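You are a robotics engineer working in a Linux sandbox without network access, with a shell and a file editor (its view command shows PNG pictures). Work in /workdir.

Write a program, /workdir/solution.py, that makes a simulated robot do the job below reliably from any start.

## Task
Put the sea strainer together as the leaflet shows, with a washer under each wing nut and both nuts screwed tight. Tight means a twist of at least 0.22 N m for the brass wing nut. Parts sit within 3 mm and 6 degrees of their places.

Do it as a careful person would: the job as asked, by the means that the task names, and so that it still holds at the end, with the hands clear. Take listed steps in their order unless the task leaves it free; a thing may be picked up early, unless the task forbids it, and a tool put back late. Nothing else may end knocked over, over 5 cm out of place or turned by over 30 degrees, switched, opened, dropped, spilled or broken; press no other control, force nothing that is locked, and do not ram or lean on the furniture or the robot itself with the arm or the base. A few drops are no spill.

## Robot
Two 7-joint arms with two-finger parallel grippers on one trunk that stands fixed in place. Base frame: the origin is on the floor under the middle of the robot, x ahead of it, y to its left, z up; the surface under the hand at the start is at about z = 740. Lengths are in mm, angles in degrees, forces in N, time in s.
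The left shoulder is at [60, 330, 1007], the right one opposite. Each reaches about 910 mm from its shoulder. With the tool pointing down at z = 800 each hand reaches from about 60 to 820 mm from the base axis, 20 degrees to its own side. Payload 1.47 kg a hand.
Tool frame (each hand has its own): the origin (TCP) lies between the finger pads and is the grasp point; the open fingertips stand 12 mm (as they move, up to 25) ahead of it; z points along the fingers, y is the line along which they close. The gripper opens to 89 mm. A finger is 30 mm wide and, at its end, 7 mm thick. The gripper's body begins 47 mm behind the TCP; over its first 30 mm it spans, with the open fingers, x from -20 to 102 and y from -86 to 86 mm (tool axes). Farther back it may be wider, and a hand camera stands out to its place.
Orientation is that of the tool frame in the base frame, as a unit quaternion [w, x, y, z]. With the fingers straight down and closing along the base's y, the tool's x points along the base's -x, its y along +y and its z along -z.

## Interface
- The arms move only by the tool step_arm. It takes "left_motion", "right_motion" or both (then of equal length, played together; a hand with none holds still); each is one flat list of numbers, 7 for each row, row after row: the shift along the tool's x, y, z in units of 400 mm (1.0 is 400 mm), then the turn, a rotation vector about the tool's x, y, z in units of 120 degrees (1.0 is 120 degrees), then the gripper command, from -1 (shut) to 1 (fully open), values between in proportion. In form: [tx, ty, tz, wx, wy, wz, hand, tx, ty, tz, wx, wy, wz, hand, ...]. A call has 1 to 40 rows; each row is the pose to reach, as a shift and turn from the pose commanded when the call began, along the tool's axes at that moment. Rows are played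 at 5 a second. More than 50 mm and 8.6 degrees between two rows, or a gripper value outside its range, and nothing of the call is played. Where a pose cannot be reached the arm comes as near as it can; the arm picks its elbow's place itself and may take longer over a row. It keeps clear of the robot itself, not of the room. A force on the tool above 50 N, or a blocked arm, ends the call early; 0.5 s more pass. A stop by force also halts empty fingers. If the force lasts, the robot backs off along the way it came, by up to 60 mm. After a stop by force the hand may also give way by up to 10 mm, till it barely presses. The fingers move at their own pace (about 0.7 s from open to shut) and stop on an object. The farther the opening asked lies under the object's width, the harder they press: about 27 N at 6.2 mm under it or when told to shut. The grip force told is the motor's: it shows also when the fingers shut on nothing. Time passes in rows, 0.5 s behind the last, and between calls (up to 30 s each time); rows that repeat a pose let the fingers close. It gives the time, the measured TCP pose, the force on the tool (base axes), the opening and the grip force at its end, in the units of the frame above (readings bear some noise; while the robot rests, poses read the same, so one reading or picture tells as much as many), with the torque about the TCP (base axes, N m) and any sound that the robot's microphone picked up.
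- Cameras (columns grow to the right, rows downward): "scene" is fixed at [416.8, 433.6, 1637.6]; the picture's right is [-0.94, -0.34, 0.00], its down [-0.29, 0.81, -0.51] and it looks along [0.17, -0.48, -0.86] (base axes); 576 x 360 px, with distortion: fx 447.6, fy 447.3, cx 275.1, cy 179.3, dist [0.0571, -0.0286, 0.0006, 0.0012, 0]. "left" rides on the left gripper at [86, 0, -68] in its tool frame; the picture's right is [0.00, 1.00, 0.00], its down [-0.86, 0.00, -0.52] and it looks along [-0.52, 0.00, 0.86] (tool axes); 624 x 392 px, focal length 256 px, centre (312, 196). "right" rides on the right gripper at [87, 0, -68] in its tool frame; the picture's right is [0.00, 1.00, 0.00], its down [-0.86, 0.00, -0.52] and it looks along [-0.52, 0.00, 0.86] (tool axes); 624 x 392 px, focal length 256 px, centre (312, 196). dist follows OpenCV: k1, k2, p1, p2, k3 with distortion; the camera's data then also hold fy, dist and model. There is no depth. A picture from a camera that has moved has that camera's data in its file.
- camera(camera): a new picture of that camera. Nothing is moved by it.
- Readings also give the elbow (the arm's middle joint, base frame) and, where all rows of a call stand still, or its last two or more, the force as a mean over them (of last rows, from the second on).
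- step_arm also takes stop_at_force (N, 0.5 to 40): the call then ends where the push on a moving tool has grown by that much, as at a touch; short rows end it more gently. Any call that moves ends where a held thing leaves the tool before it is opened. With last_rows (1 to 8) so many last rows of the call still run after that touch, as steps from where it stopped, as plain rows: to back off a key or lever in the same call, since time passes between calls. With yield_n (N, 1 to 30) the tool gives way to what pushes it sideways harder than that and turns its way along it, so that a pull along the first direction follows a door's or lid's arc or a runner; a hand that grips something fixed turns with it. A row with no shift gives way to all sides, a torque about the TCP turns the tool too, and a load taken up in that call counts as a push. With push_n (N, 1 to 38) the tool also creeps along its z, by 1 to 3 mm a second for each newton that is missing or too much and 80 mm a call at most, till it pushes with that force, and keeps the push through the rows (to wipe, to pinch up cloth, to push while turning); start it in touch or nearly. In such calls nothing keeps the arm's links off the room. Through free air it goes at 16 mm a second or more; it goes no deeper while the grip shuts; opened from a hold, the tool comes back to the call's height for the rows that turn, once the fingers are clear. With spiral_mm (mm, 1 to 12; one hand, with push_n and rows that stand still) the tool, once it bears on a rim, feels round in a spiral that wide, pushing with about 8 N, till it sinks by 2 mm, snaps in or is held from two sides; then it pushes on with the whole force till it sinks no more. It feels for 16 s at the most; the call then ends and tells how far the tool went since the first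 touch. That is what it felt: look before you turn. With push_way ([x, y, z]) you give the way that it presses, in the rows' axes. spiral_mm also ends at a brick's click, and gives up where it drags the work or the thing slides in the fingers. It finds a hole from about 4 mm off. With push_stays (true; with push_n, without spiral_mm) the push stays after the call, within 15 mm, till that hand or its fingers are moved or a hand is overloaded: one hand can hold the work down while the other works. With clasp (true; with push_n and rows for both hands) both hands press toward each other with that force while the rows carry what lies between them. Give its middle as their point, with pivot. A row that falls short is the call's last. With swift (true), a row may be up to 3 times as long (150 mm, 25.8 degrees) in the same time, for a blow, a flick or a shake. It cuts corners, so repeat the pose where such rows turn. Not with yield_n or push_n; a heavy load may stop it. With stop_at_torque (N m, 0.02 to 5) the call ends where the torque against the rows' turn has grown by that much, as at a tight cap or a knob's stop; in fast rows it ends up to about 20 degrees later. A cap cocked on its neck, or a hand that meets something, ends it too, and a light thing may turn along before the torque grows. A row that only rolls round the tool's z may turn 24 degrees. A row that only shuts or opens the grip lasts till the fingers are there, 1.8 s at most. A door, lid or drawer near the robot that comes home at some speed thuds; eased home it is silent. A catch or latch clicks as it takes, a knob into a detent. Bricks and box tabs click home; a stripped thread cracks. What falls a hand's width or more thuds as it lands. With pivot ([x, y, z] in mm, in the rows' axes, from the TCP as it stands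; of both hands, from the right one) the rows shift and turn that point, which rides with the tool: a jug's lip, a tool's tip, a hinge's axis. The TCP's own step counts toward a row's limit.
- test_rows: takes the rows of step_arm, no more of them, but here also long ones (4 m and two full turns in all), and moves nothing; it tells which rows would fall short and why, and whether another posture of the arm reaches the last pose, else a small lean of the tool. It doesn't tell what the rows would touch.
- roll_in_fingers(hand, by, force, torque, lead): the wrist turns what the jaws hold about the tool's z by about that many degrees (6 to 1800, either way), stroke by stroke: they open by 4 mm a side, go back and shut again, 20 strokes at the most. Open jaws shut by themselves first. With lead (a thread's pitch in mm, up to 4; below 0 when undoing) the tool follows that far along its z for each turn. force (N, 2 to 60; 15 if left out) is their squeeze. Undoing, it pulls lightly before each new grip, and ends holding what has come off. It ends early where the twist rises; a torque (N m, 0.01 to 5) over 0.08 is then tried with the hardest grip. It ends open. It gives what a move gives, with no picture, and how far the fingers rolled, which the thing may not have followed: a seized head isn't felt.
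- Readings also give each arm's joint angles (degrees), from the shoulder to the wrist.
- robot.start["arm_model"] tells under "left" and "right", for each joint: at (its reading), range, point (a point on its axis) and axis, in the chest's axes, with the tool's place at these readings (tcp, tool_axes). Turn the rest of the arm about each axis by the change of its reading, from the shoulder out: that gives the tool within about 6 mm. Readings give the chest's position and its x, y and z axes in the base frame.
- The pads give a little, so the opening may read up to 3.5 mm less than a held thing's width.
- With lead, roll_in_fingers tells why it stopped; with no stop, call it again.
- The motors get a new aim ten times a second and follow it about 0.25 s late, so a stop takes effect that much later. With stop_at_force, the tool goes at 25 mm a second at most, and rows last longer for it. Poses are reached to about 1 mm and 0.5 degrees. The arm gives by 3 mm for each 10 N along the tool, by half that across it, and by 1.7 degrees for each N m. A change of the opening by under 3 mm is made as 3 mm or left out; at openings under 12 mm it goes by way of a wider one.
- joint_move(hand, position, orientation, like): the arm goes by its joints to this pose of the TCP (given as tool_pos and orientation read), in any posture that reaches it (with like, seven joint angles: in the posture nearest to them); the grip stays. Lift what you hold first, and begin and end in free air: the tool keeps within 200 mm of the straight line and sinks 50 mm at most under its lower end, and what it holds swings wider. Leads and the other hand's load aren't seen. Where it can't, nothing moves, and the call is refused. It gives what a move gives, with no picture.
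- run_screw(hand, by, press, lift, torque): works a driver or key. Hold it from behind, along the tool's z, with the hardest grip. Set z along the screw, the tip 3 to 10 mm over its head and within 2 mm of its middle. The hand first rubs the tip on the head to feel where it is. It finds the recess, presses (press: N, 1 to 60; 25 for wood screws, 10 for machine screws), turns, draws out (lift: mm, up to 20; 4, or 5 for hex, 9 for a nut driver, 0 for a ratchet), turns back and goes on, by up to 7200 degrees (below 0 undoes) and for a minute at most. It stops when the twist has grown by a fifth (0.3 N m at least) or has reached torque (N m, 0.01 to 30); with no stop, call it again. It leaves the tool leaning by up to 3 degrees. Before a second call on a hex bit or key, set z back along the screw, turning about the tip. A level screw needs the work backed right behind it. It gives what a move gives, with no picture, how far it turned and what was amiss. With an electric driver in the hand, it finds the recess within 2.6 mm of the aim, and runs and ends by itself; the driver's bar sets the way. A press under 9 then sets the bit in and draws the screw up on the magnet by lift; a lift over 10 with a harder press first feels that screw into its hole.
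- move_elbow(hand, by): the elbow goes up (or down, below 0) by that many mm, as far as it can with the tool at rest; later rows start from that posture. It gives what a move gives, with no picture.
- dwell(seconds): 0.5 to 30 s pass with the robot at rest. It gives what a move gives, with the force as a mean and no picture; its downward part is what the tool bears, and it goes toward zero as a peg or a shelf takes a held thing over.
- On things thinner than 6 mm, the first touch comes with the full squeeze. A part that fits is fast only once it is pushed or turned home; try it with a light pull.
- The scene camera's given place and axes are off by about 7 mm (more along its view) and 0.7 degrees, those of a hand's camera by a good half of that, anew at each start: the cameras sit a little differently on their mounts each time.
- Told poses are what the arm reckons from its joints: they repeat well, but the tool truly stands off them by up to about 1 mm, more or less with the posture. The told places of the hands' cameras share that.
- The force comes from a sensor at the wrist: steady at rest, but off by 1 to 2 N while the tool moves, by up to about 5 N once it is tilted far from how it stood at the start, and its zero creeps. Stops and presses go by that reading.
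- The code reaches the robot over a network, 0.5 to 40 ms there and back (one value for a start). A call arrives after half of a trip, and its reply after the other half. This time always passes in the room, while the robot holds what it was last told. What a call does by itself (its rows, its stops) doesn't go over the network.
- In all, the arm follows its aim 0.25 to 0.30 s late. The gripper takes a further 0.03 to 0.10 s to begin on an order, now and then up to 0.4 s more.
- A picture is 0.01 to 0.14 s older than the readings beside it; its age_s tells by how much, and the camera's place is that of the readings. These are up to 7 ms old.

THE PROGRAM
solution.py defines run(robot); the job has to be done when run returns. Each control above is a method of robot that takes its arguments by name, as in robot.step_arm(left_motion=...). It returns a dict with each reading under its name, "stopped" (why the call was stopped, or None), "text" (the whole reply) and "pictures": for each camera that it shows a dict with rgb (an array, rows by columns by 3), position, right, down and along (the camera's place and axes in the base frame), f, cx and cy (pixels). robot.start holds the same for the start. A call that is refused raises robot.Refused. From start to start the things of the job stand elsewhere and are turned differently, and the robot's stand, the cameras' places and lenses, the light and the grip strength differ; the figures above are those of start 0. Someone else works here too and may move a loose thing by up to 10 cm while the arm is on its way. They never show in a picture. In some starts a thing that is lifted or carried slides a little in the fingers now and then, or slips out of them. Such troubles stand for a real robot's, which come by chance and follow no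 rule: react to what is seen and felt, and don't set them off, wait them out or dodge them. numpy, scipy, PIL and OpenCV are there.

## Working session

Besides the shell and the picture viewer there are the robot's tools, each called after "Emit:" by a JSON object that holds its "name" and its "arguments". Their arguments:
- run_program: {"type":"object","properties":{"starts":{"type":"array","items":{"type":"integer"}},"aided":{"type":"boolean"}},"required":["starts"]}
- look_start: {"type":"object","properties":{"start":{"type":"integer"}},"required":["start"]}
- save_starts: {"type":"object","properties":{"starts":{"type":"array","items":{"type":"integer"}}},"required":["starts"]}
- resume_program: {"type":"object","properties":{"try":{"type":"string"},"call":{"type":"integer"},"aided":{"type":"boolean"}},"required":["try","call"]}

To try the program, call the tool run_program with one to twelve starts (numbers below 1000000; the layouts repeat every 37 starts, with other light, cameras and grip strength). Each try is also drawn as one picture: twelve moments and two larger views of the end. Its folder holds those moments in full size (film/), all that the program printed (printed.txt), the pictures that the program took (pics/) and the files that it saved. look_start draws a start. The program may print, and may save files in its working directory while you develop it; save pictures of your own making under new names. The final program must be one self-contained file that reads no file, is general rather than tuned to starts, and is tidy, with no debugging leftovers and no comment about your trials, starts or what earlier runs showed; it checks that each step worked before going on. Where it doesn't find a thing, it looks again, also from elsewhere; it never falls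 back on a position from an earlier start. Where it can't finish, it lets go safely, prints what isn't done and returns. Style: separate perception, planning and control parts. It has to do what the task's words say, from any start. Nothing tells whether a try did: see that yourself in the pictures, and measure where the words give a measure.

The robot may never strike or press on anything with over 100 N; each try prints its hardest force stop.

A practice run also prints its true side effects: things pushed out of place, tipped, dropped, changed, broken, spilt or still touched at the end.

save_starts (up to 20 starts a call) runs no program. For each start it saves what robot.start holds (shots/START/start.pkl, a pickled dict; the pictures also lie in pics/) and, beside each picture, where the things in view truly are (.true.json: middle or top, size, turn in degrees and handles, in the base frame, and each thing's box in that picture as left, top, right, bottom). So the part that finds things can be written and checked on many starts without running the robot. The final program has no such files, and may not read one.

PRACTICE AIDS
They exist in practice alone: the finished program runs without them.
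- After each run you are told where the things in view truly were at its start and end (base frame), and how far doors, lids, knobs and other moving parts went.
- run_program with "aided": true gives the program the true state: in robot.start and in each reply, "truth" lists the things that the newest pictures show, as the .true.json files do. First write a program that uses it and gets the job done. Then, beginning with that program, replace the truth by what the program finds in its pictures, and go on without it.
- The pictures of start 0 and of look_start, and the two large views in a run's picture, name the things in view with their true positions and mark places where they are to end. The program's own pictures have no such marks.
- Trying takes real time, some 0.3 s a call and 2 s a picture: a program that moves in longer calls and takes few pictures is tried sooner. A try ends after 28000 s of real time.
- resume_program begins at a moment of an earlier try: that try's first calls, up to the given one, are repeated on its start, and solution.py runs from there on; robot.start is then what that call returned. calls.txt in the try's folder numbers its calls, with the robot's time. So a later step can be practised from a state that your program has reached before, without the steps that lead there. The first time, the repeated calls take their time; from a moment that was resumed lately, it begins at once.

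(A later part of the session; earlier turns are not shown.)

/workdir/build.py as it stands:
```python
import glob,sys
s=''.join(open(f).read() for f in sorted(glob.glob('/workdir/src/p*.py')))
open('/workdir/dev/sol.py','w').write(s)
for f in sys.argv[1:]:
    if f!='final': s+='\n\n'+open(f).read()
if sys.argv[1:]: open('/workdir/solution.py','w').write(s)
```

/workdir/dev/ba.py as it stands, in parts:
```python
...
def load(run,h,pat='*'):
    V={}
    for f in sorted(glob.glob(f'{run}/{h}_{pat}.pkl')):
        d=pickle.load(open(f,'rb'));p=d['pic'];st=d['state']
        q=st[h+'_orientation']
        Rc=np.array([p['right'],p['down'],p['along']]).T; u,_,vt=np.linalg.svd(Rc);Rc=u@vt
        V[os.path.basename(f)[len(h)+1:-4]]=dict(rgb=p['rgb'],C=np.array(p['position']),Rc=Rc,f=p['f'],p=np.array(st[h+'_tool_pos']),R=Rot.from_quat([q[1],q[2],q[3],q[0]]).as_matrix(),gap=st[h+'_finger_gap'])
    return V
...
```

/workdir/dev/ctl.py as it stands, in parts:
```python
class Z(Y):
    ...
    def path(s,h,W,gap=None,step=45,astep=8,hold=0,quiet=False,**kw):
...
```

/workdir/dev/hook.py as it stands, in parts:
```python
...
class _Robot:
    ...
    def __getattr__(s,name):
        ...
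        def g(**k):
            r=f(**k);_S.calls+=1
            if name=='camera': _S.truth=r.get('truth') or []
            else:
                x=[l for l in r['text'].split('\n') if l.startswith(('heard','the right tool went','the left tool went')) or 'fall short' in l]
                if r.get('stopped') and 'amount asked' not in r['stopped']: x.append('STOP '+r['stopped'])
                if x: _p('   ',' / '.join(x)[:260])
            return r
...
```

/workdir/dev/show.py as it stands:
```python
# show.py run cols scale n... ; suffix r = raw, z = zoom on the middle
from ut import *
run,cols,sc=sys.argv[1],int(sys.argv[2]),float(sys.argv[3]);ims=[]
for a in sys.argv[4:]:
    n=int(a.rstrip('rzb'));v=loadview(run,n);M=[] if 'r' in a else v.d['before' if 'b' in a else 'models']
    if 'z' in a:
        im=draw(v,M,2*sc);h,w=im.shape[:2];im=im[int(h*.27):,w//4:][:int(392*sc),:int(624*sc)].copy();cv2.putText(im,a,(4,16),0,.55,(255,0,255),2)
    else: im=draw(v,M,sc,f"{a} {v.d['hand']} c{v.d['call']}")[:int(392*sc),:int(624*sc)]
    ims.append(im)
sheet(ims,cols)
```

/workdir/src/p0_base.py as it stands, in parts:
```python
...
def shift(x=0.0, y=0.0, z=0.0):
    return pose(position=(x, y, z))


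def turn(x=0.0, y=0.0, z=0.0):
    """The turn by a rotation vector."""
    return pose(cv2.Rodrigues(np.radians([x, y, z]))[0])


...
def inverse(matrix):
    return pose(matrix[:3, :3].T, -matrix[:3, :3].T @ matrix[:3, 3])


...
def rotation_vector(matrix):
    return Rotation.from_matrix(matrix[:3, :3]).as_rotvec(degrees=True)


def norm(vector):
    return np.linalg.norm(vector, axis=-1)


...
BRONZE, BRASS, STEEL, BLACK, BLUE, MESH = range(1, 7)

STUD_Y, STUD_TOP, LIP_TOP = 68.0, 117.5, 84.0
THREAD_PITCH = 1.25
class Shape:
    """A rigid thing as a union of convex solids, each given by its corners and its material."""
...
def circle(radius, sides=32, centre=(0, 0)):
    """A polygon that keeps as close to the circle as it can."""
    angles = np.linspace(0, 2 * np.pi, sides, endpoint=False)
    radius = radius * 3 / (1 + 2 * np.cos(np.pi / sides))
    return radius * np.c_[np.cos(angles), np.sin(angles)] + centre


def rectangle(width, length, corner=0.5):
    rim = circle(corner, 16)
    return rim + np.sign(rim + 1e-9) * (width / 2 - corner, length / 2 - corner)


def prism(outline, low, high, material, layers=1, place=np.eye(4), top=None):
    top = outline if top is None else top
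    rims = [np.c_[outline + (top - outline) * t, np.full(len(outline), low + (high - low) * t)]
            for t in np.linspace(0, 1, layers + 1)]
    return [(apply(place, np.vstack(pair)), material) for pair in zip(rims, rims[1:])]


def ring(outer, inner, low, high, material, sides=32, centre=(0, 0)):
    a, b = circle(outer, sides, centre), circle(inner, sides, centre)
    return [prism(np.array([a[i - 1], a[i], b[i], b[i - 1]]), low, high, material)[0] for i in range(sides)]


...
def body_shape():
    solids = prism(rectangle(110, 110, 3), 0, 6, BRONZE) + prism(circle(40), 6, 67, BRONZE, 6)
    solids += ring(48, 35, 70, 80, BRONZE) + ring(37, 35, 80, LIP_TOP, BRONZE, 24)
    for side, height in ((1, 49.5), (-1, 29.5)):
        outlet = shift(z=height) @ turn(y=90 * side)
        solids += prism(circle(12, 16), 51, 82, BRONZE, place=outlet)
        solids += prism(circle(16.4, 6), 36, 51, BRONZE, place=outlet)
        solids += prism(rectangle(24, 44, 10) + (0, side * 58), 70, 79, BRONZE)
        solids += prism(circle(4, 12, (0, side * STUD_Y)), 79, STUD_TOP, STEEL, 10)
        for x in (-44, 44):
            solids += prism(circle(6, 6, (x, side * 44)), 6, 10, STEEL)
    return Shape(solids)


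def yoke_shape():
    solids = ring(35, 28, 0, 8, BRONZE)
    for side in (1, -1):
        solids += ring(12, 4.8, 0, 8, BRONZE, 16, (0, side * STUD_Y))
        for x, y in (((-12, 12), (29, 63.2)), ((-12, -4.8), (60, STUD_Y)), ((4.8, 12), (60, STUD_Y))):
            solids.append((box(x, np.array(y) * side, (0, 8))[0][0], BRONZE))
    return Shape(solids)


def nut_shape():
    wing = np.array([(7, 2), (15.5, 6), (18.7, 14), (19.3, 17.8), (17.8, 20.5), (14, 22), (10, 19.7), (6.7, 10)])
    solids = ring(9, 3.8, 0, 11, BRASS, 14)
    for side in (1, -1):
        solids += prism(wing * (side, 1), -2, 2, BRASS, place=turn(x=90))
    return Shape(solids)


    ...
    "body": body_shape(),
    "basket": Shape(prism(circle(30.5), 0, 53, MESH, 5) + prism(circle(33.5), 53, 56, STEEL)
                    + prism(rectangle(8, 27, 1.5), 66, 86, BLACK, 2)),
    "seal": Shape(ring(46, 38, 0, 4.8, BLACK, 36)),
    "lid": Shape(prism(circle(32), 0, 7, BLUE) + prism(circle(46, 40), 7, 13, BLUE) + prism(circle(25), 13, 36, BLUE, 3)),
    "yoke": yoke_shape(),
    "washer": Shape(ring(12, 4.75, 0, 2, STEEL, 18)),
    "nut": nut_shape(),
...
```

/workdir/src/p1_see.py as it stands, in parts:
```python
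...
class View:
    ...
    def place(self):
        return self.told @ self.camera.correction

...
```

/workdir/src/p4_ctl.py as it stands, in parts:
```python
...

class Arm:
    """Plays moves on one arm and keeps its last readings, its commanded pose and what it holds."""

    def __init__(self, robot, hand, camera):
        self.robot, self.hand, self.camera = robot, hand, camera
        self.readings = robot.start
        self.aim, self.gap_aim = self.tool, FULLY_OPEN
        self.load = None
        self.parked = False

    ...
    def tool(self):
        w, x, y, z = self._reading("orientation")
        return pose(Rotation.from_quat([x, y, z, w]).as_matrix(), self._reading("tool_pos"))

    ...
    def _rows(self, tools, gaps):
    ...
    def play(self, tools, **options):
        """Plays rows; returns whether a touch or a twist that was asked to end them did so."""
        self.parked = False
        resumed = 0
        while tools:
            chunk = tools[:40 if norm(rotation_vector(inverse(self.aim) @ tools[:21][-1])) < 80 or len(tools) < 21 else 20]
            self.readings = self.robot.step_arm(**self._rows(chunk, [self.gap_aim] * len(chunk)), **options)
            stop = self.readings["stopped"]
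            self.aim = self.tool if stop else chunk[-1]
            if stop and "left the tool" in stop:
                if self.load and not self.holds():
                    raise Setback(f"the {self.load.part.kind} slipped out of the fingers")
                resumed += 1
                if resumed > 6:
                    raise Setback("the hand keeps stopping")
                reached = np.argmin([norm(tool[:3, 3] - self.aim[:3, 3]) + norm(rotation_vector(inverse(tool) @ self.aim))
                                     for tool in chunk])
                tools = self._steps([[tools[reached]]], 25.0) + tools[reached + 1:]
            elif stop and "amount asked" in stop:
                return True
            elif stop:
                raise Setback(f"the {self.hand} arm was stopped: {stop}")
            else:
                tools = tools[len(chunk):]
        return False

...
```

```bash
cd /workdir; python - <<'E'
import re
p='src/p0_base.py';s=open(p).read()
s=s.replace('''    solids = prism(rectangle(110, 110, 3), 0, 6, BRONZE) + prism(circle(40), 6, 67, BRONZE, 6)
    solids += ring(48, 35, 70, 80, BRONZE) + ring(37, 35, 80, LIP_TOP, BRONZE, 24)
    for side, height in ((1, 49.5), (-1, 29.5)):
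        outlet = shift(z=height) @ turn(y=90 * side)
        solids += prism(circle(12, 16), 51, 82, BRONZE, place=outlet)
        solids += prism(circle(16.4, 6), 36, 51, BRONZE, place=outlet)
        solids += prism(rectangle(24, 44, 10) + (0, side * 58), 70, 79, BRONZE)
        solids += prism(circle(4, 12, (0, side * STUD_Y)), 79, STUD_TOP, STEEL, 10)
        for x in (-44, 44):
            solids += prism(circle(6, 6, (x, side * 44)), 6, 10, STEEL)
''','''    solids = prism(rectangle(90.5, 110.5, 2.5), 0, 6, BRONZE) + prism(circle(39.7), 6, 70, BRONZE, 6)
    solids += ring(48, 35, 70, 79.3, BRONZE) + ring(37, 35, 80, LIP_TOP, BRONZE, 24)
    for side, height in ((1, 49.0), (-1, 29.0)):
        outlet = shift(z=height) @ turn(y=90 * side)
        solids += prism(circle(11.6, 16), 51, 82, BRONZE, place=outlet)
        solids += prism(circle(16.4, 6), 36, 51, BRONZE, place=outlet)
        solids += prism(rectangle(24.4, 44, 10) + (0, side * 58), 69.8, 78.8, BRONZE)
        solids += prism(circle(3.9, 12, (0, side * STUD_Y)), 79, STUD_TOP, STEEL, 10)
        for x in (-36, 36):
            solids += prism(circle(4.5, 6, (x, side * 46)), 6, 12, STEEL)
''')
s=s.replace("68.0, 117.5, 84.0","68.0, 117.0, 84.0")
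s=s.replace("ring(35, 28, 0, 8, BRONZE)","ring(35, 26, 0, 8, BRONZE)")
s=s.replace('''[(7, 2), (15.5, 6), (18.7, 14), (19.3, 17.8), (17.8, 20.5), (14, 22), (10, 19.7), (6.7, 10)]''','''[(7.2, 1.6), (15.7, 6.1), (18.3, 14.3), (19.1, 17.3), (18.1, 20.3), (14.1, 21.6), (11, 20.5), (7, 9.9)]''')
s=s.replace("ring(9, 3.8, 0, 11, BRASS, 14)","ring(8.9, 3.8, 0, 11.3, BRASS, 14)").replace("prism(wing * (side, 1), -2, 2, BRASS","prism(wing * (side, 1), -2.3, 2.3, BRASS")
s=s.replace('''    "basket": Shape(prism(circle(30.5), 0, 53, MESH, 5) + prism(circle(33.5), 53, 56, STEEL)
                    + prism(rectangle(8, 27, 1.5), 66, 86, BLACK, 2)),
    "seal": Shape(ring(46, 38, 0, 4.8, BLACK, 36)),
    "lid": Shape(prism(circle(32), 0, 7, BLUE) + prism(circle(46, 40), 7, 13, BLUE) + prism(circle(25), 13, 36, BLUE, 3)),
''','''    "basket": Shape(prism(circle(29.8), 0, 54, MESH, 5) + prism(circle(33.2), 54.5, 56, STEEL)
                    + prism(rectangle(7.6, 23.6, 1.5), 67.3, 85.3, BLACK, 2)),
    "seal": Shape(ring(45.8, 37.8, 0, 3.6, BLACK, 36)),
    "lid": Shape(prism(circle(32), 0, 7, BLUE) + prism(circle(45.8, 40), 7, 13, BLUE)
                 + prism(circle(25), 13, 34.8, BLUE, 3, top=circle(22.7))),
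''')
s=s.replace("ring(12, 4.75, 0, 2, STEEL, 18)","ring(11.9, 4.7, 0, 1.6, STEEL, 18)")
open(p,'w').write(s)

p='src/p4_ctl.py';s=open(p).read()
s=s.replace('''            self.readings = self.robot.step_arm(**self._rows(chunk, [self.gap_aim] * len(chunk)), **options)
            stop = self.readings["stopped"]
            self.aim = self.tool if stop else chunk[-1]
''','''            self.readings = self.robot.step_arm(**self._rows(chunk, [self.gap_aim] * len(chunk)), **options)
            stop = self.readings["stopped"]
            if stop and "row's line" in stop:
                self.aim = nearest_on([self.aim] + chunk, self.tool)
            else:
                self.aim = self.tool if stop else chunk[-1]
''')
s=s.replace('''elif stop and "amount asked" in stop:''','''elif stop and "asked" in stop:''')
s=s.replace('''class Arm:
    """Plays''','''def nearest_on(path, tool):
    """The pose on a path of straight pieces that lies nearest to a tool's place."""
    options = []
    for start, end in zip(path, path[1:]):
        way = end[:3, 3] - start[:3, 3]
        share = np.clip(np.dot(tool[:3, 3] - start[:3, 3], way) / (np.dot(way, way) + 1e-9), 0, 1)
        options.append(shift(*way * share) @ start @ turn(*rotation_vector(inverse(start) @ end) * share))
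    return min(options, key=lambda option: norm(option[:3, 3] - tool[:3, 3]))


class Arm:
    """Plays''')
open(p,'w').write(s)
s=open('dev/hook.py').read().replace("'amount asked' not in","'asked' not in");open('dev/hook.py','w').write(s)
E
python build.py dev/hook.py
```

```text
(no output)
```

Emit:
{"name": "run_program", "arguments": {"starts": [7], "aided": true}}

```text
start 7: the program ran to its end; ended at 627 s after 539 calls; force stops 0; side effects: none; picture: runs/020_start7/film.png
truly, at the start (base frame, mm): strainer basket middle [414.0, -11.0, 783.0], turned -134.0 degrees; lid seal middle [590.0, 312.0, 749.0], turned -90.0 degrees; clear lid middle [499.0, 168.0, 758.0], turned -105.0 degrees; lid yoke middle [715.0, -203.0, 746.0], turned -85.0 degrees; steel washer middle [585.0, -142.0, 749.0], turned -90.0 degrees; steel washer middle [585.0, -198.0, 749.0], turned -90.0 degrees; brass wing nut middle [496.0, -149.0, 749.0], turned 44.0 degrees; brass wing nut middle [529.0, -314.0, 749.0], turned 129.0 degrees
truly, at the end (base frame, mm): lid seal middle [571.0, 9.0, 822.0], turned -122.0 degrees; clear lid middle [570.0, 10.0, 835.0], turned -123.0 degrees; lid yoke middle [570.0, 11.0, 835.0], turned -91.0 degrees; steel washer middle [477.0, 99.0, 741.0], turned 74.0 degrees; steel washer middle [439.0, -18.0, 741.0], turned 83.0 degrees
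e v83 right [459.3 104.5 765.5] hd-120 ln1 seats c0 sc0.92 [459.4 104.7 739.1] tl1 | err[-0.6 -0.3 -1.9] tl0
Trying again: the fingers did not close on the washer.
[406] take v85 right [445.3   0.2 766.5] hd-135 ln4 seats c0 sc0.92 [446.    1.5 741.1] tl4 | err[-1.   0.5  0.1] tl0
Trying again: the fingers did not close on the washer.
[417] take v87 right [465.2 102.8 766.3] hd-150 ln3 seats c0 sc0.91 [466.1 102.2 741. ] tl3 | err[-0.9  1.2 -0. ] tl0
Trying again: the fingers did not close on the washer.
[428] take v89 right [454.1  -4.2 765.5] hd-15 ln1 seats c0 sc0.80 [454.1  -3.8 741.2] tl1 | err[0.1 0.2 0.2] tl0
Trying again: the fingers did not close on the washer.
[439] take v91 right [449.5 -16.8 766.1] hd-120 ln3 seats c0 sc0.82 [450.2 -16.1 740.9] tl3 | err[-0.8 -0.1 -0.1] tl0
Trying again: the fingers did not close on the washer.
[450] take v93 right [441.1 -10.8 765.3] hd-15 ln0 seats c0 sc0.75 [441.1 -10.7 740.9] tl0 | err[ 0.1  0.3 -0.1] tl0
Trying again: the fingers did not close on the washer.
[461] take v95 right [439.7 -19.1 766. ] hd-75 ln2 seats c0 sc0.91 [439.7 -18.2 739.9] tl2 | err[ 0.7 -0.2 -1.1] tl0
Trying again: the fingers did not close on the washer.
[474] take v97 left [434.9 -19.4 765.6] hd30 ln1 seats c0 sc0.91 [434.6 -19.  740.9] tl1 | err[-1.4 -2.  -0.1] tl0
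Trying again: the fingers did not close on the washer.
[488] take v100 left [439.  -25.1 765.6] hd-0 ln1 seats c0 sc0.91 [439.4 -25.2 740.1] tl1 | err[-0.6 -1.2 -0.9] tl0
Trying again: the fingers did not close on the washer.
[499] take v102 left [439.8 -10.4 766.1] hd135 ln3 seats c25 sc0.93 [440.2 -11.3 739.7] tl3 | err[ 0.2  0.7 -1.3] tl0
Trying again: the fingers did not close on the washer.
[510] take v104 left [442.7 -10.3 765.5] hd105 ln1 seats c55 sc0.96 [442.7 -10.6 738.7] tl1 | err[-0.3  0.4 -2.3] tl0
Trying again: the fingers did not close on the washer.
[521] take v106 left [430.5 -15.  765.8] hd75 ln2 seats c0 sc0.88 [430.  -15.3 740.5] tl2 | err[-1.  -0.3 -0.5] tl0
Trying again: the fingers did not close on the washer.
[532] take v108 left [468.8 101.6 766.1] hd90 ln3 seats c30 sc0.94 [468.5 100.7 740.8] tl3 | err[ 0.5 -0.3 -0.2] tl0
Trying again: the fingers did not close on the washer.
Stopped: the washer could not be put in its place.
Not done: the nut is not in its place; the nut is not in its place; the washer is not in its place; the washer is not in its place; a wing nut is not tight; a wing nut is not tight.
[539] == end clock 627.1 real 432 cpu 61
```

```bash
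cd /workdir; head -90 runs/020_start7/printed.txt
```

```text
[28] body [569.7  10.1 740. ] -0.05 [(array([ 0.8, -1.4, -7.9]), [-0.26, 0.0, -0.05]), (array([-2.2, -1.6,  1.6]), [-0.04, 0.11, 0.15])]
[28]    yoke 0.86 [ 717.7 -205.4  739.8] tl2 | err[ 2.7 -2.4 -6.2] tl3 dyaw-0.5
[28]    lid 0.93 [499.  170.5 756.5] tl1 | err[-0.   2.5 -1.5] tl0
[28]    basket 0.75 [415.  -10.3 783. ] tl0 | err[1.  0.7 0. ] tl0 dyaw-0.8
[28]    seal 0.84 [590.3 314.9 746. ] tl7 | err[ 0.3  2.9 -3. ] tl8
[28]    nut 0.70 [ 529.2 -311.   749.3] tl79 | err[0.2 3.  0.3] tl90 dyaw-7.3
[28]    nut 0.84 [ 495.5 -148.6  748.6] tl89 | err[-0.5  0.4 -0.4] tl90 dyaw-1.3
[28]    washer 0.83 [ 585.3 -139.4  753.4] tl2 | err[0.3 2.6 4.4] tl0
[28]    washer 0.89 [ 585.5 -199.7  747.2] tl1 | err[ 0.5 -1.7 -1.8] tl0
[28] == install ('basket',) clock 30.6 real 27 cpu 14
[34] take v11 right [413.7  -9.8 833.6] hd-134 ln0 seats c0 sc0.81 [414.  -10.  782.2] tl0 | err[ 0.   1.  -0.8] tl0 dyaw-0.1
[39]   held v12 0.72/0.7 slid [-1. -0. -0.] [-0.6 -0.2 -0.6] [413.4 -10.  798.9] tl1 | err[-0.6 -0.  -1.1] tl0 dyaw0.5
[42]   held v13 0.83/0.7 slid [ 2.8 -0.3  4.2] [ 0.3  1.8 -0.2] [569.6  11.8 904.6] tl2 | err[-0.4  1.8  1.6] tl1 dyaw0.3
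[44]   held v14 0.86/0.8 slid [ 0.1 -0.3  1.3] [-0.   0.1  0.3] [570.2  10.2 907.9] tl0 | err[-0.8  1.2 -0.1] tl1 dyaw1.0
[47]   insert True [570.9  11.6 853.3] hd-90 ln2 off [0.3 0.3 1.3] F [0.3 0.2 0.2] gap 8.0
[47]   let_go [571.2  11.9 854.6] hd-90 ln1 gap 8.0 F [0.3 0.2 0.2]
[51]   on_seat v15 0.82/0.7 [1.2 4.9 0.2] [570.9  12.5 797.3] tl4 | err[-0.1  3.5  0.3] tl0 dyaw0.5
[54]   on_seat v16 0.89/0.7 [ 0.6 -0.7 -0.2] [570.8  10.5 797. ] tl0 | err[-0.2  1.5 -0. ] tl0 dyaw1.0
[54] == install ('seal',) clock 77.1 real 50 cpu 17
[62] take v18 left [626.1 325.2 775.8] hd-75 ln8 seats c1 sc0.80 [589.4 312.6 749.7] tl8 | err[-0.6  0.6  0.7] tl8
Trying again: the fingers did not close on the seal.
[73] take v20 left [549.6 315.8 767.4] hd-75 ln8 seats c1 sc0.89 [590.7 323.9 746. ] tl8 | err[-0.3 -0.1 -2. ] tl7
Trying again: a finger met something over the seal.
[82] take v22 left [627.5 337.  771.8] hd-75 ln8 seats c1 sc0.90 [590.4 324.  746.4] tl8 | err[-0.6  0.  -1.6] tl7
Trying again: the seal slipped out of the fingers.
[86]   lost seal v22 [590.8 324.3 763.4]
[96] take v25 left [632.  315.8 773.1] hd-105 ln7 seats c1 sc0.89 [594.6 323.6 746.1] tl7 | err[-0.4 -0.4 -1.9] tl7
Trying again: a finger met something over the seal.
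[105] take v27 left [553.8 336.2 767. ] hd-105 ln7 seats c1 sc0.88 [594.5 323.6 746.3] tl7 | err[-0.5 -0.4 -1.7] tl7
Trying again: a finger met something over the seal.
[114] take v29 left [621.5 297.8 774.5] hd-135 ln7 seats c1 sc0.87 [594.6 323.9 746.5] tl7 | err[-0.4 -0.1 -1.5] tl7
[119]   held v30 0.93/0.8 slid [ 0.1 -1.1 -0.5] [ 0.9 -0.   1.7] [594.1 324.6 763.7] tl6 | err[ 0.1  0.6 -1.3] tl6
[122]   held v31 0.90/0.7 slid [-0.2 -0.6 -0.1] [-0.1  0.   0.7] [568.8   9.3 867.6] tl0 | err[-1.2  0.3 -1.4] tl1
[125]   insert True [591.9 -25.4 848.9] hd-148 ln1 off [ 0.1 -0.3  0.7] F [-0.1 -0.5  0.6] gap 10.2
[125]   let_go [592.  -25.7 849.6] hd-148 ln1 gap 10.2 F [-0.1 -0.5  0.6]
[129]   on_seat v32 0.83/0.7 [ 0.9 -0.6 -0.1] [570.6   9.4 821.5] tl1 | err[-0.4  0.4 -0.5] tl0
[133]   on_seat v33 0.83/0.8 [ 0.9 -0.1 -0.6] [570.2   9.1 821. ] tl1 | err[-0.8  0.1 -1. ] tl0
[133] == install ('lid',) clock 155.9 real 93 cpu 24
[139] take v35 left [498.7 167.9 779.5] hd60 ln0 seats c0 sc0.92 [498.8 167.8 757.9] tl0 | err[-0.2 -0.2 -0.1] tl0
[144]   held v36 0.94/0.8 slid [ 0.5 -0.3  0.2] [-0.2 -0.8 -1.3] [498.9 167.1 773.1] tl1 | err[-0.1 -0.9  0.1] tl0
[147]   held v37 0.95/0.8 slid [ 0.6 -0.1  0.4] [-0.3  0.7 -1.1] [569.4  10.1 884.4] tl1 | err[-0.6 -1.9 -0.6] tl1
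[150]   insert True [569.7   9.5 856.7] hd42 ln0 off [-0.3 -1.   0.2] F [0.1 0.1 0.6] gap 48.3
[150]   let_go [569.4   8.5 856.9] hd42 ln0 gap 48.3 F [0.1 0.1 0.6]
[154]   on_seat v38 0.99/1.0 [-0.  -0.6  0.5] [569.2   7.9 835.2] tl0 | err[-0.8 -1.1  0.2] tl0
[154] == install ('yoke',) clock 180.7 real 115 cpu 25
[162] take v40 right [ 716.7 -202.2  761.8] hd95 ln4 seats c7 sc0.77 [ 715.8 -202.3  746.3] tl4 | err[0.8 0.7 0.3] tl3 dyaw-0.0
[167]   held v41 0.97/0.9 slid [-0.4 -0.7  0.5] [ 0.9 -0.4  0.6] [ 716.6 -201.9  762.8] tl3 | err[ 0.6  1.1 -0.2] tl2 dyaw0.5
[170]   held v42 0.99/0.9 slid [ 0.1 -0.1  0.3] [ 0.1 -0.1 -0.1] [570.1  10.9 871.3] tl0 | err[ 1.1  0.9 -0.7] tl1 dyaw0.3
[173]   insert True [570.1  11.  852.5] hd91 ln1 off [ 0.2  1.2 -0.8] F [ 0.1  0.3 -0.4] gap 70.1
[173]   let_go [570.3  12.2 851.7] hd90 ln1 gap 70.1 F [ 0.1  0.3 -0.4]
[177]   on_seat v43 0.93/0.7 [-0.1  1.1 -0.6] [570.6  11.5 834.8] tl0 | err[ 0.6  1.5 -0.2] tl0 dyaw-0.2
[177] == install ('washer', 1) clock 211.3 real 138 cpu 28
[183] take v45 right [ 583.6 -197.   769.2] hd180 ln3 seats c0 sc0.90 [ 584.7 -197.2  748.6] tl3 | err[-0.3  0.8 -0.4] tl0
[188]   held v46 0.96/0.9 slid [-0.5 -0.8  0.3] [ 0.3 -3.7  0.5] [ 584.  -195.6  764.1] tl1 | err[-1.   1.4 -0.9] tl0
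[191]   held v47 0.88/0.9 slid [-0.7  0.3  0.4] [ 0.   1.1 -0.2] [569.7  78.2 868.5] tl1 | err[-0.3 -1.8 -1.5] tl1
[195]     the right tool went since the first touch: [-0.8, -3.5, -16.6] / STOP stopped in row 5 (right hand): it sank and bears again, or is held from two sides; the commanded pose is now the measured one
Trying again: the right arm was stopped: stopped in row 5 (right hand): it sank and bears again, or is held from two sides; the commanded pose is now the measured one.
[198]   let_go [452.9  73.3 766.4] hd-0 ln2 gap 24.0 F [0.  0.  0.2]
[206] take v49 right [451.2  72.8 765.6] hd0 ln1 seats c0 sc0.91 [451.7  72.9 739.4] tl1 | err[ 0.7 -0.1 -1.6] tl0
Trying again: the fingers did not close on the washer.
[217] take v51 right [452.   60.1 765.5] hd-30 ln1 seats c0 sc0.82 [451.9  59.9 737.8] tl1 | err[ 0.9 -1.1 -3.2] tl0
Trying again: the fingers did not close on the washer.
[228] take v53 right [449.3  58.8 765.3] hd-0 ln0 seats c0 sc0.94 [449.3  58.7 741.3] tl0 | err[-0.7  0.7  0.3] tl0
Trying again: the fingers did not close on the washer.
[239] take v55 right [451.1  45.5 766. ] hd-60 ln2 seats c0 sc0.90 [450.5  45.9 740.1] tl2 | err[ 0.5 -0.1 -0.9] tl0
Trying again: the fingers did not close on the washer.
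[250] take v57 right [452.1  48.8 765.8] hd-90 ln2 seats c0 sc0.95 [452.1  49.5 742. ] tl2 | err[0.1 1.5 1. ] tl0
Trying again: the fingers did not close on the washer.
[261] take v59 right [460.6  49.4 765.6] hd-30 ln1 seats c0 sc0.88 [460.9  49.7 741.7] tl1 | err[-1.1  0.7  0.7] tl0
Trying again: the fingers did not close on the washer.
[272] take v61 right [456.9  41.7 765.8] hd0 ln2 seats c0 sc0.92 [457.4  42.  740.1] tl2 | err[-0.6 -0.  -0.9] tl0
Trying again: the fingers did not close on the washer.
[284] take v63 right [ 583.5 -140.4  769.2] hd-180 ln4 seats c25 sc0.91 [ 584.6 -141.2  748.6] tl4 | err[-0.4  0.8 -0.4] tl0
[289]   held v64 0.95/0.9 slid [-0.  -0.9  0.5] [ 0.6 -2.4  0.5] [ 583.8 -140.1  762.9] tl1 | err[-1.2  0.9 -1.1] tl0
[292]   held v65 0.88/0.9 slid [-1.   0.1  0.3] [0.  0.7 0.8] [569.8  77.6 868. ] tl1 | err[-0.2 -1.4 -1. ] tl1
[296]     the right tool went since the first touch: [-0.4, -0.4, -15.7] / STOP stopped in row 5 (right hand): it sank and bears again, or is held from two sides; the commanded pose is now the measured one
Trying again: the right arm was stopped: stopped in row 5 (right hand): it sank and bears again, or is held from two sides; the commanded pose is now the measured one.
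[299]   let_go [472.  113.2 766.1] hd-0 ln2 gap 24.0 F [0.1 0.1 0.4]
[307] take v67 right [470.7 114.5 765.5] hd-0 ln1 seats c0 sc0.93 [470.5 114.7 742.4] tl1 | err[-0.5  0.7  1.4] tl0
Trying again: the fingers did not close on the washer.
[318] take v69 right [457.2  29.9 765.4] hd-30 ln1 seats c0 sc0.91 [457.4  30.1 740.4] tl1 | err[ 0.4  0.1 -0.6] tl0
Trying again: the fingers did not close on the washer.
[329] take v71 right [471.7 108.  765.5] hd-30 ln1 seats c0 sc0.89 [471.9 108.2 741.3] tl1 | err[-0.1  0.2  0.3] tl0
Trying again: the fingers did not close on the washer.
[340] take v73 right [451.5  18.4 765.7] hd-30 ln1 seats c0 sc0.90 [451.2  18.8 740.8] tl1 | err[ 0.2 -0.2 -0.2] tl0
Trying again: the fingers did not close on the washer.
[351] take v75 right [467.1  99.2 765.4] hd-0 ln0 seats c0 sc0.86 [467.   99.  741.4] tl0 | err[0.  0.  0.4] tl0
Trying again: the fingers did not close on the washer.
[362] take v77 right [446.5   9.1 765.8] hd0 ln2 seats c0 sc0.89 [446.7   9.7 740.5] tl2 | err[ 0.7 -0.3 -0.5] tl0
Trying again: the fingers did not close on the washer.
```

View /workdir/runs/020_start7/film.png

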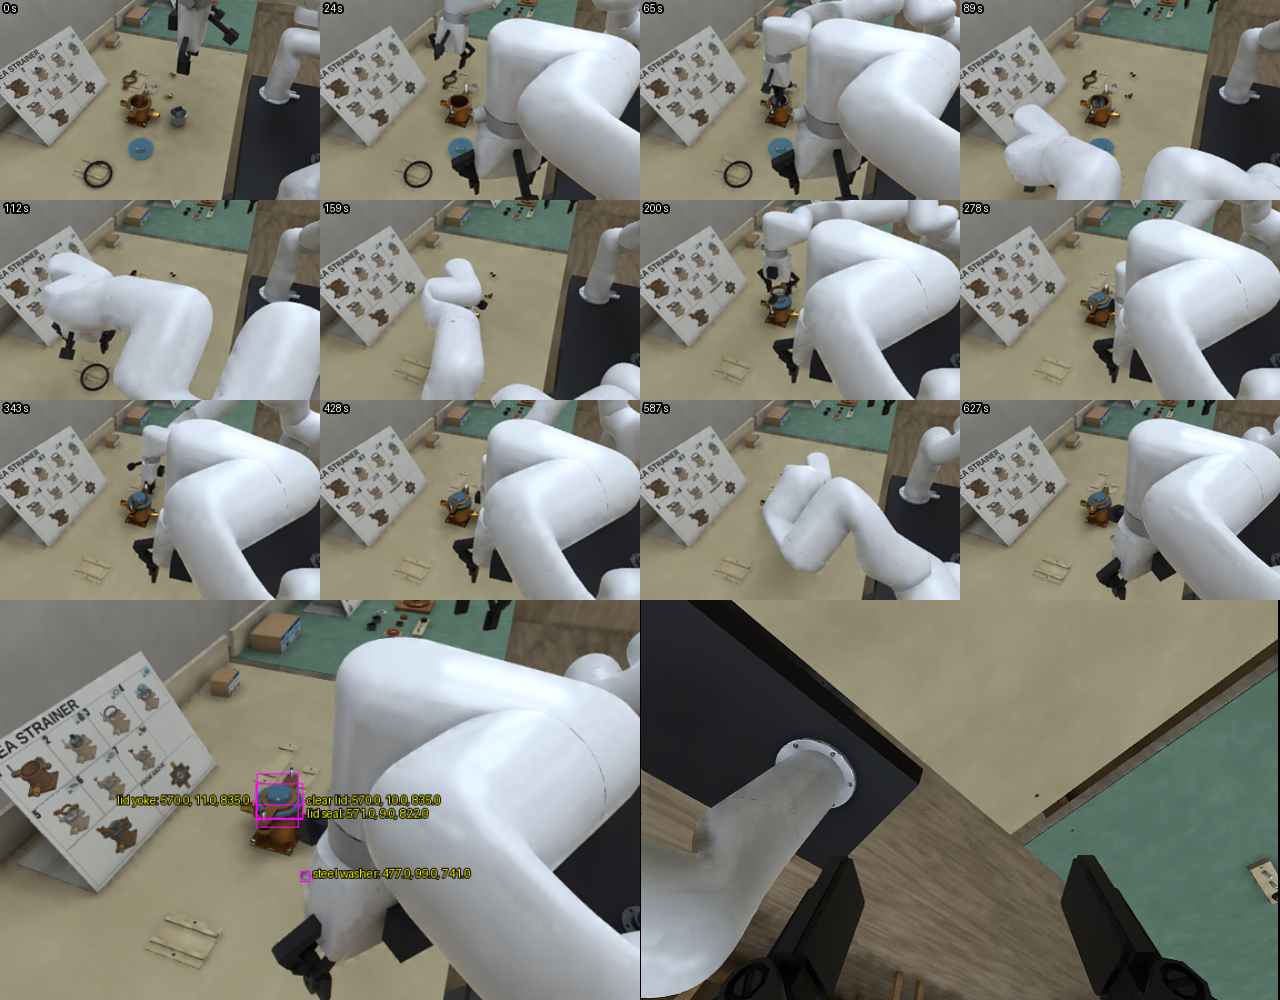

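```bash
cd /workdir/dev; python show.py 020 2 1.2 17 18 20 22 25 29
```

```text
(no output)
```

View /workdir/v/m.png

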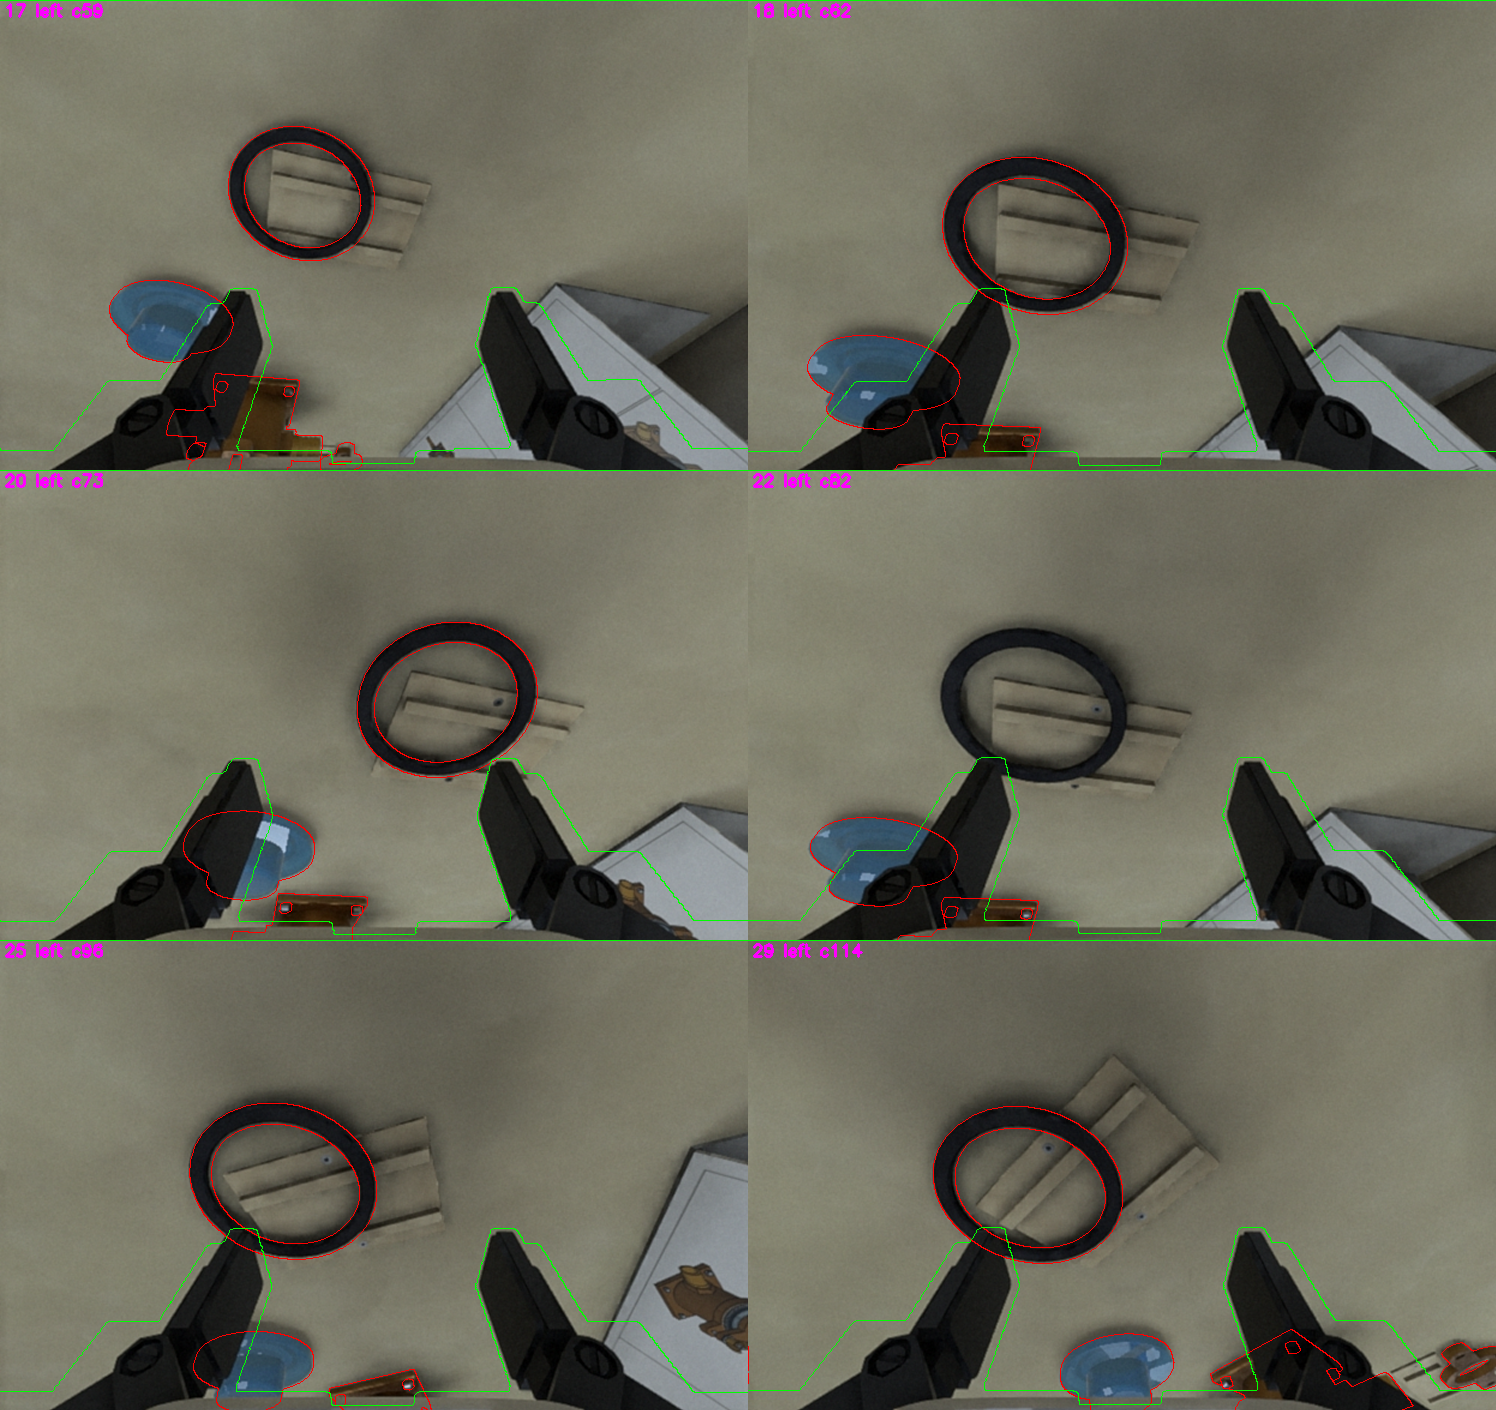

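```bash
cd /workdir/dev; sed -n 1,30p lay.py; python - <<'E'
import json,glob
for n in range(37):
    T={}
    for f in glob.glob(f'/workdir/shots/{n}/pics/*.true.json'):
        for t in json.load(open(f))['things']: T[(t['name'],tuple(t['centre']))]=t
    print(n,' | '.join(f"{t['name'].split()[-1]} {t['centre']} y{t['yaw']:.0f} t{t['tilt']}" for k,t in sorted(T.items()) if t['name'] in('lid seal','lid yoke') or (t['name'] in ('clear lid','strainer basket') and (t['tilt']>0 or t['foot_top_z'][0]>741))))
E
```

```text
import json,glob,numpy as np
def truth(n):
    T={}
    for c in ('scene','left','right'):
        for t in json.load(open(f'/workdir/shots/{n}/pics/000_{c}.true.json'))['things']:
            T[(t['name'],tuple(t.get('centre',t.get('top',[0]))))]=t
    return list(T.values())
if __name__=='__main__':
  for n in range(37):
    T=truth(n);s=f'{n:2d} '
    for k in ['basket','seal','clear','yoke','washer','nut','leaflet']:
        for t in T:
            if k in t['name']:
                c=t['centre'];s+=f"{k[0:2]}({c[0]:.0f},{c[1]:.0f}"+(f",{t['yaw']:.0f}" if k in('yoke','nut','leaflet') else '')+(f"/{t['tilt']}" if t['tilt'] not in(0,90) else '')+') '
    print(s)
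0 seal [678.0, 221.0, 750.0] y-88 t10 | yoke [750.0, -266.0, 749.0] y-99 t4
1 seal [667.0, -300.0, 750.0] y88 t0 | yoke [624.0, 211.0, 752.0] y98 t0
2 seal [561.0, 277.0, 747.0] y-85 t6 | yoke [663.0, -212.0, 749.0] y-91 t7
3 seal [511.0, 219.0, 742.0] y-53 t0 | yoke [657.0, -225.0, 752.0] y-97 t0
4 seal [620.0, 217.0, 742.0] y-78 t0 | yoke [831.0, -308.0, 748.0] y-58 t5
5 seal [688.0, 132.0, 742.0] y-90 t0 | yoke [718.0, -246.0, 752.0] y-82 t0
6 seal [602.0, 210.0, 742.0] y-92 t0 | yoke [682.0, -113.0, 749.0] y-88 t4
7 seal [590.0, 312.0, 749.0] y-90 t8 | yoke [715.0, -203.0, 746.0] y-85 t3
8 seal [620.0, 151.0, 748.0] y-83 t7 | yoke [705.0, -235.0, 750.0] y-114 t10
9 seal [547.0, 289.0, 742.0] y-69 t0 | yoke [716.0, -307.0, 749.0] y-93 t6
10 seal [509.0, 310.0, 742.0] y-73 t0 | yoke [653.0, -245.0, 750.0] y-93 t10
11 seal [603.0, 131.0, 742.0] y-94 t0 | yoke [752.0, -187.0, 749.0] y-73 t8
12 seal [496.0, 364.0, 742.0] y-114 t0 | yoke [675.0, -109.0, 752.0] y-93 t0
13 seal [535.0, 384.0, 747.0] y-77 t6 | yoke [686.0, -80.0, 750.0] y-90 t5
14 seal [639.0, 279.0, 747.0] y-92 t6 | yoke [685.0, -230.0, 751.0] y-90 t3
15 seal [621.0, 365.0, 750.0] y-89 t0 | yoke [700.0, -190.0, 749.0] y-93 t9
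16 seal [501.0, 264.0, 742.0] y-114 t0 | yoke [667.0, -310.0, 747.0] y-97 t0
17 seal [596.0, 346.0, 747.0] y-112 t6 | yoke [705.0, -105.0, 746.0] y-57 t3
18 seal [754.0, 178.0, 742.0] y-74 t0 | yoke [718.0, -335.0, 746.0] y-77 t3
19 seal [568.0, 329.0, 747.0] y-90 t6 | yoke [717.0, -203.0, 746.0] y-81 t3
20 seal [567.0, 308.0, 742.0] y-54 t0 | yoke [717.0, -242.0, 751.0] y-97 t3
21 seal [630.0, 160.0, 747.0] y-106 t5 | yoke [757.0, -259.0, 749.0] y-90 t8
22 seal [652.0, 234.0, 742.0] y-67 t0 | yoke [717.0, -192.0, 751.0] y-91 t3
23 seal [711.0, 294.0, 747.0] y-103 t6 | yoke [744.0, -162.0, 751.0] y-85 t12
24 seal [683.0, 184.0, 750.0] y-91 t1 | yoke [785.0, -311.0, 744.0] y-86 t0
25 seal [757.0, 371.0, 747.0] y-70 t6 | yoke [730.0, -56.0, 749.0] y-82 t7
26 seal [717.0, 257.0, 742.0] y-56 t0 | yoke [699.0, -139.0, 748.0] y-66 t8
27 seal [572.0, 171.0, 747.0] y-91 t6 | yoke [726.0, -278.0, 746.0] y-111 t3
28 seal [529.0, 254.0, 744.0] y-92 t2 | yoke [692.0, -178.0, 751.0] y-85 t11
29 seal [784.0, 262.0, 742.0] y-108 t0 | yoke [715.0, -245.0, 752.0] y-91 t0
30 seal [515.0, 418.0, 742.0] y-59 t0 | yoke [701.0, -129.0, 750.0] y-112 t4
31 seal [499.0, 246.0, 742.0] y-110 t0 | yoke [684.0, -249.0, 748.0] y-92 t8
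32 seal [571.0, 344.0, 747.0] y-107 t5 | yoke [690.0, -190.0, 750.0] y-67 t4
33 seal [542.0, 423.0, 747.0] y-82 t6 | yoke [675.0, -55.0, 747.0] y-72 t0
34 seal [664.0, 451.0, 748.0] y-89 t7 | yoke [744.0, -80.0, 750.0] y-92 t11
35 seal [538.0, 229.0, 742.0] y-67 t0 | yoke [714.0, -150.0, 749.0] y-60 t4
36 seal [663.0, 296.0, 742.0] y-55 t0 | yoke [727.0, -118.0, 748.0] y-116 t7
```

```bash
cd /workdir; grep -l "23.9\|22.5" runs/*/solution.py | head; ls runs; ls dev
```

```text
runs/017_start7/solution.py
runs/018_start7/solution.py
003_start3
004_start0
005_start3
006_start3
007_start3
008_start3
009_start3
010_start3
011_start2
011_start26
011_start32
012_start3
013_start3
014_start3
015_start7
016_start7
017_start7
018_start7
019_start7
020_start7
ba.py
ctl.py
dims.py
dims2.py
e1.py
e10.py
e11.py
e2.py
e3.py
e4.py
e5.py
e6.py
e7.py
e8.py
e9.py
g0.py
g1.py
g2.py
hook.py
lay.py
show.py
sol.py
stats.py
t1.py
ut.py
xlib.py
```

```bash
cd /workdir; cat dev/e11.py; cat runs/018_start7/printed.txt | cut -c1-220 | head -70
```

```text
def run(robot):
    x=Z(robot);V=lambda *a:np.array(a,float);h='right'
    def w():
        T=[t for t in robot.camera(camera=h)['truth'] if 'washer' in t['name']];t=min(T,key=lambda t:t['centre'][0]);return V(*t['centre'])
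    def grip(gap):
        x.g[h]=gap/44.5-1;x.last=robot.step_arm(right_motion=[0,0,0,0,0,0,x.g[h]])
    x.g[h]=36/44.5-1;c=w()
    for press,gap in [(p,g) for k in range(2) for p in (1,2.5,5,7) for g in (23.9,23.6,23.2,22.5)]:
        R=Rz(-180)@DOWN;p=c*[1,1,0]+[0,0,765]
        x.path(h,[(p+[0,0,8],R)],gap=28,quiet=True);x.path(h,[(p-[0,0,8],R)],step=2,stop_at_force=3,quiet=True)
        x.path(h,[(x.pose(h)[0]-[0,0,press],R)],quiet=True)
        grip(gap);a=x.last;x.path(h,[(p+[0,0,2],R)],step=1,quiet=True);x.path(h,[(p+[0,0,20],R)],step=5,quiet=True);c=w()
        print(press,gap,'|',a[h+'_finger_gap'],a[h+'_grip_force'],a[h+'_force'],a[h+'_tool_pos'][2],'|',x.last[h+'_finger_gap'],x.last[h+'_grip_force'],c,'HELD' if c[2]>745 else '')
        if c[2]>745: x.path(h,[(p-[0,0,8],R)],step=3,stop_at_force=3,quiet=True)
        grip(30)
1 23.9 | 23.7 5.8 [-0.2, 0.4, 4.1] 765.6 | 23.7 0.2 [ 441. -261.  741.] 
1 23.6 | 23.0 6.1 [-0.6, 0.2, 4.9] 765.9 | 24.0 0.2 [ 441. -264.  741.] 
1 23.2 | 23.0 0.1 [0.0, 0.9, 2.0] 766.9 | 23.0 0.1 [ 441. -268.  741.] 
1 22.5 | 22.7 0.1 [0.1, -0.1, 0.1] 767.2 | 22.7 0.1 [ 441. -267.  741.] 
2.5 23.9 | 23.7 7.5 [-2.6, -0.2, 9.9] 765.3 | 24.3 0.0 [ 439. -268.  741.] 
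2.5 23.6 | 23.7 8.2 [-1.8, -0.7, 9.3] 765.4 | 23.0 0.1 [ 438. -268.  741.] 
2.5 23.2 | 23.7 7.0 [-2.4, -0.5, 9.7] 765.2 | 23.7 0.0 [ 438. -268.  741.] 
2.5 22.5 | 23.7 2.8 [-0.9, 0.2, 8.7] 765.4 | 22.4 0.1 [ 437. -268.  741.] 
5 23.9 | 23.7 5.4 [-3.4, 0.1, 15.8] 765.2 | 23.7 5.1 [ 438. -268.  760.] HELD
5 23.6 | 24.0 7.5 [-4.6, -1.3, 16.4] 765.4 | 23.7 6.1 [ 438. -267.  761.] HELD
5 23.2 | 23.7 6.4 [-5.2, 2.5, 16.1] 765.3 | 24.3 0.0 [ 439. -267.  741.] 
5 22.5 | 23.7 3.7 [-4.0, -0.2, 15.5] 765.4 | 22.1 0.2 [ 439. -268.  741.] 
7 23.9 | 23.0 5.2 [-7.3, -3.4, 23.3] 765.3 | 25.0 0.0 [ 438. -268.  741.] 
7 23.6 | 22.1 3.1 [0.3, 0.2, -0.1] 765.7 | 22.1 2.2 [ 439. -268.  767.] HELD
7 23.2 | 22.4 3.4 [-9.1, -2.7, 24.2] 765.3 | 22.1 2.5 [ 439. -268.  760.] HELD
7 22.5 | 22.1 5.9 [-8.4, -1.3, 24.4] 765.3 | 23.0 0.1 [ 439. -268.  741.] 
1 23.9 | 24.3 0.1 [0.9, 1.1, 2.6] 765.3 | 25.0 0.1 [ 440. -268.  741.] 
1 23.6 | 22.7 0.3 [0.9, 1.5, 2.2] 765.3 | 22.7 0.1 [ 439. -269.  741.] 
1 23.2 | 22.1 2.5 [-0.8, -0.4, 3.7] 765.3 | 22.1 3.2 [ 438. -269.  760.] HELD
1 22.5 | 22.4 0.0 [1.3, 0.8, 2.3] 765.5 | 22.4 0.1 [ 438. -269.  741.] 
2.5 23.9 | 25.0 0.1 [-3.1, 1.1, 8.9] 765.1 | 25.0 0.0 [ 438. -268.  741.] 
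2.5 23.6 | 22.1 1.7 [-1.0, 0.7, 7.1] 765.5 | 24.0 0.1 [ 437. -267.  741.] 
2.5 23.2 | 22.1 5.7 [-3.1, 2.4, 9.5] 765.3 | 22.1 5.5 [ 437. -267.  760.] HELD
2.5 22.5 | 31.7 0.0 [-0.4, 0.3, 5.7] 764.7 | 22.1 0.4 [ 436. -268.  761.] HELD
5 23.9 | 22.1 8.2 [-3.4, -1.3, 15.6] 765.4 | 23.7 0.0 [ 436. -268.  741.] 
5 23.6 | 22.7 4.8 [-4.7, -2.8, 17.3] 765.1 | 24.0 0.0 [ 435. -268.  741.] 
5 23.2 | 22.1 5.2 [-0.2, 0.1, 0.2] 765.4 | 22.7 0.1 [ 435. -268.  741.] 
5 22.5 | 22.1 5.5 [-0.3, 0.0, 1.1] 765.4 | 22.4 0.1 [ 435. -268.  741.] 
7 23.9 | 22.1 1.2 [-0.1, 0.3, -0.5] 765.5 | 25.0 0.0 [ 436. -269.  741.] 
7 23.6 | 22.1 0.6 [-0.2, 0.3, 0.4] 765.4 | 22.1 0.1 [ 436. -270.  741.] 
7 23.2 | 22.4 6.5 [-8.3, -3.4, 24.8] 765.2 | 23.7 0.1 [ 434. -271.  741.] 
7 22.5 | 22.1 13.8 [-4.9, -1.1, 22.5] 765.4 | 22.7 0.1 [ 433. -271.  741.] 
```

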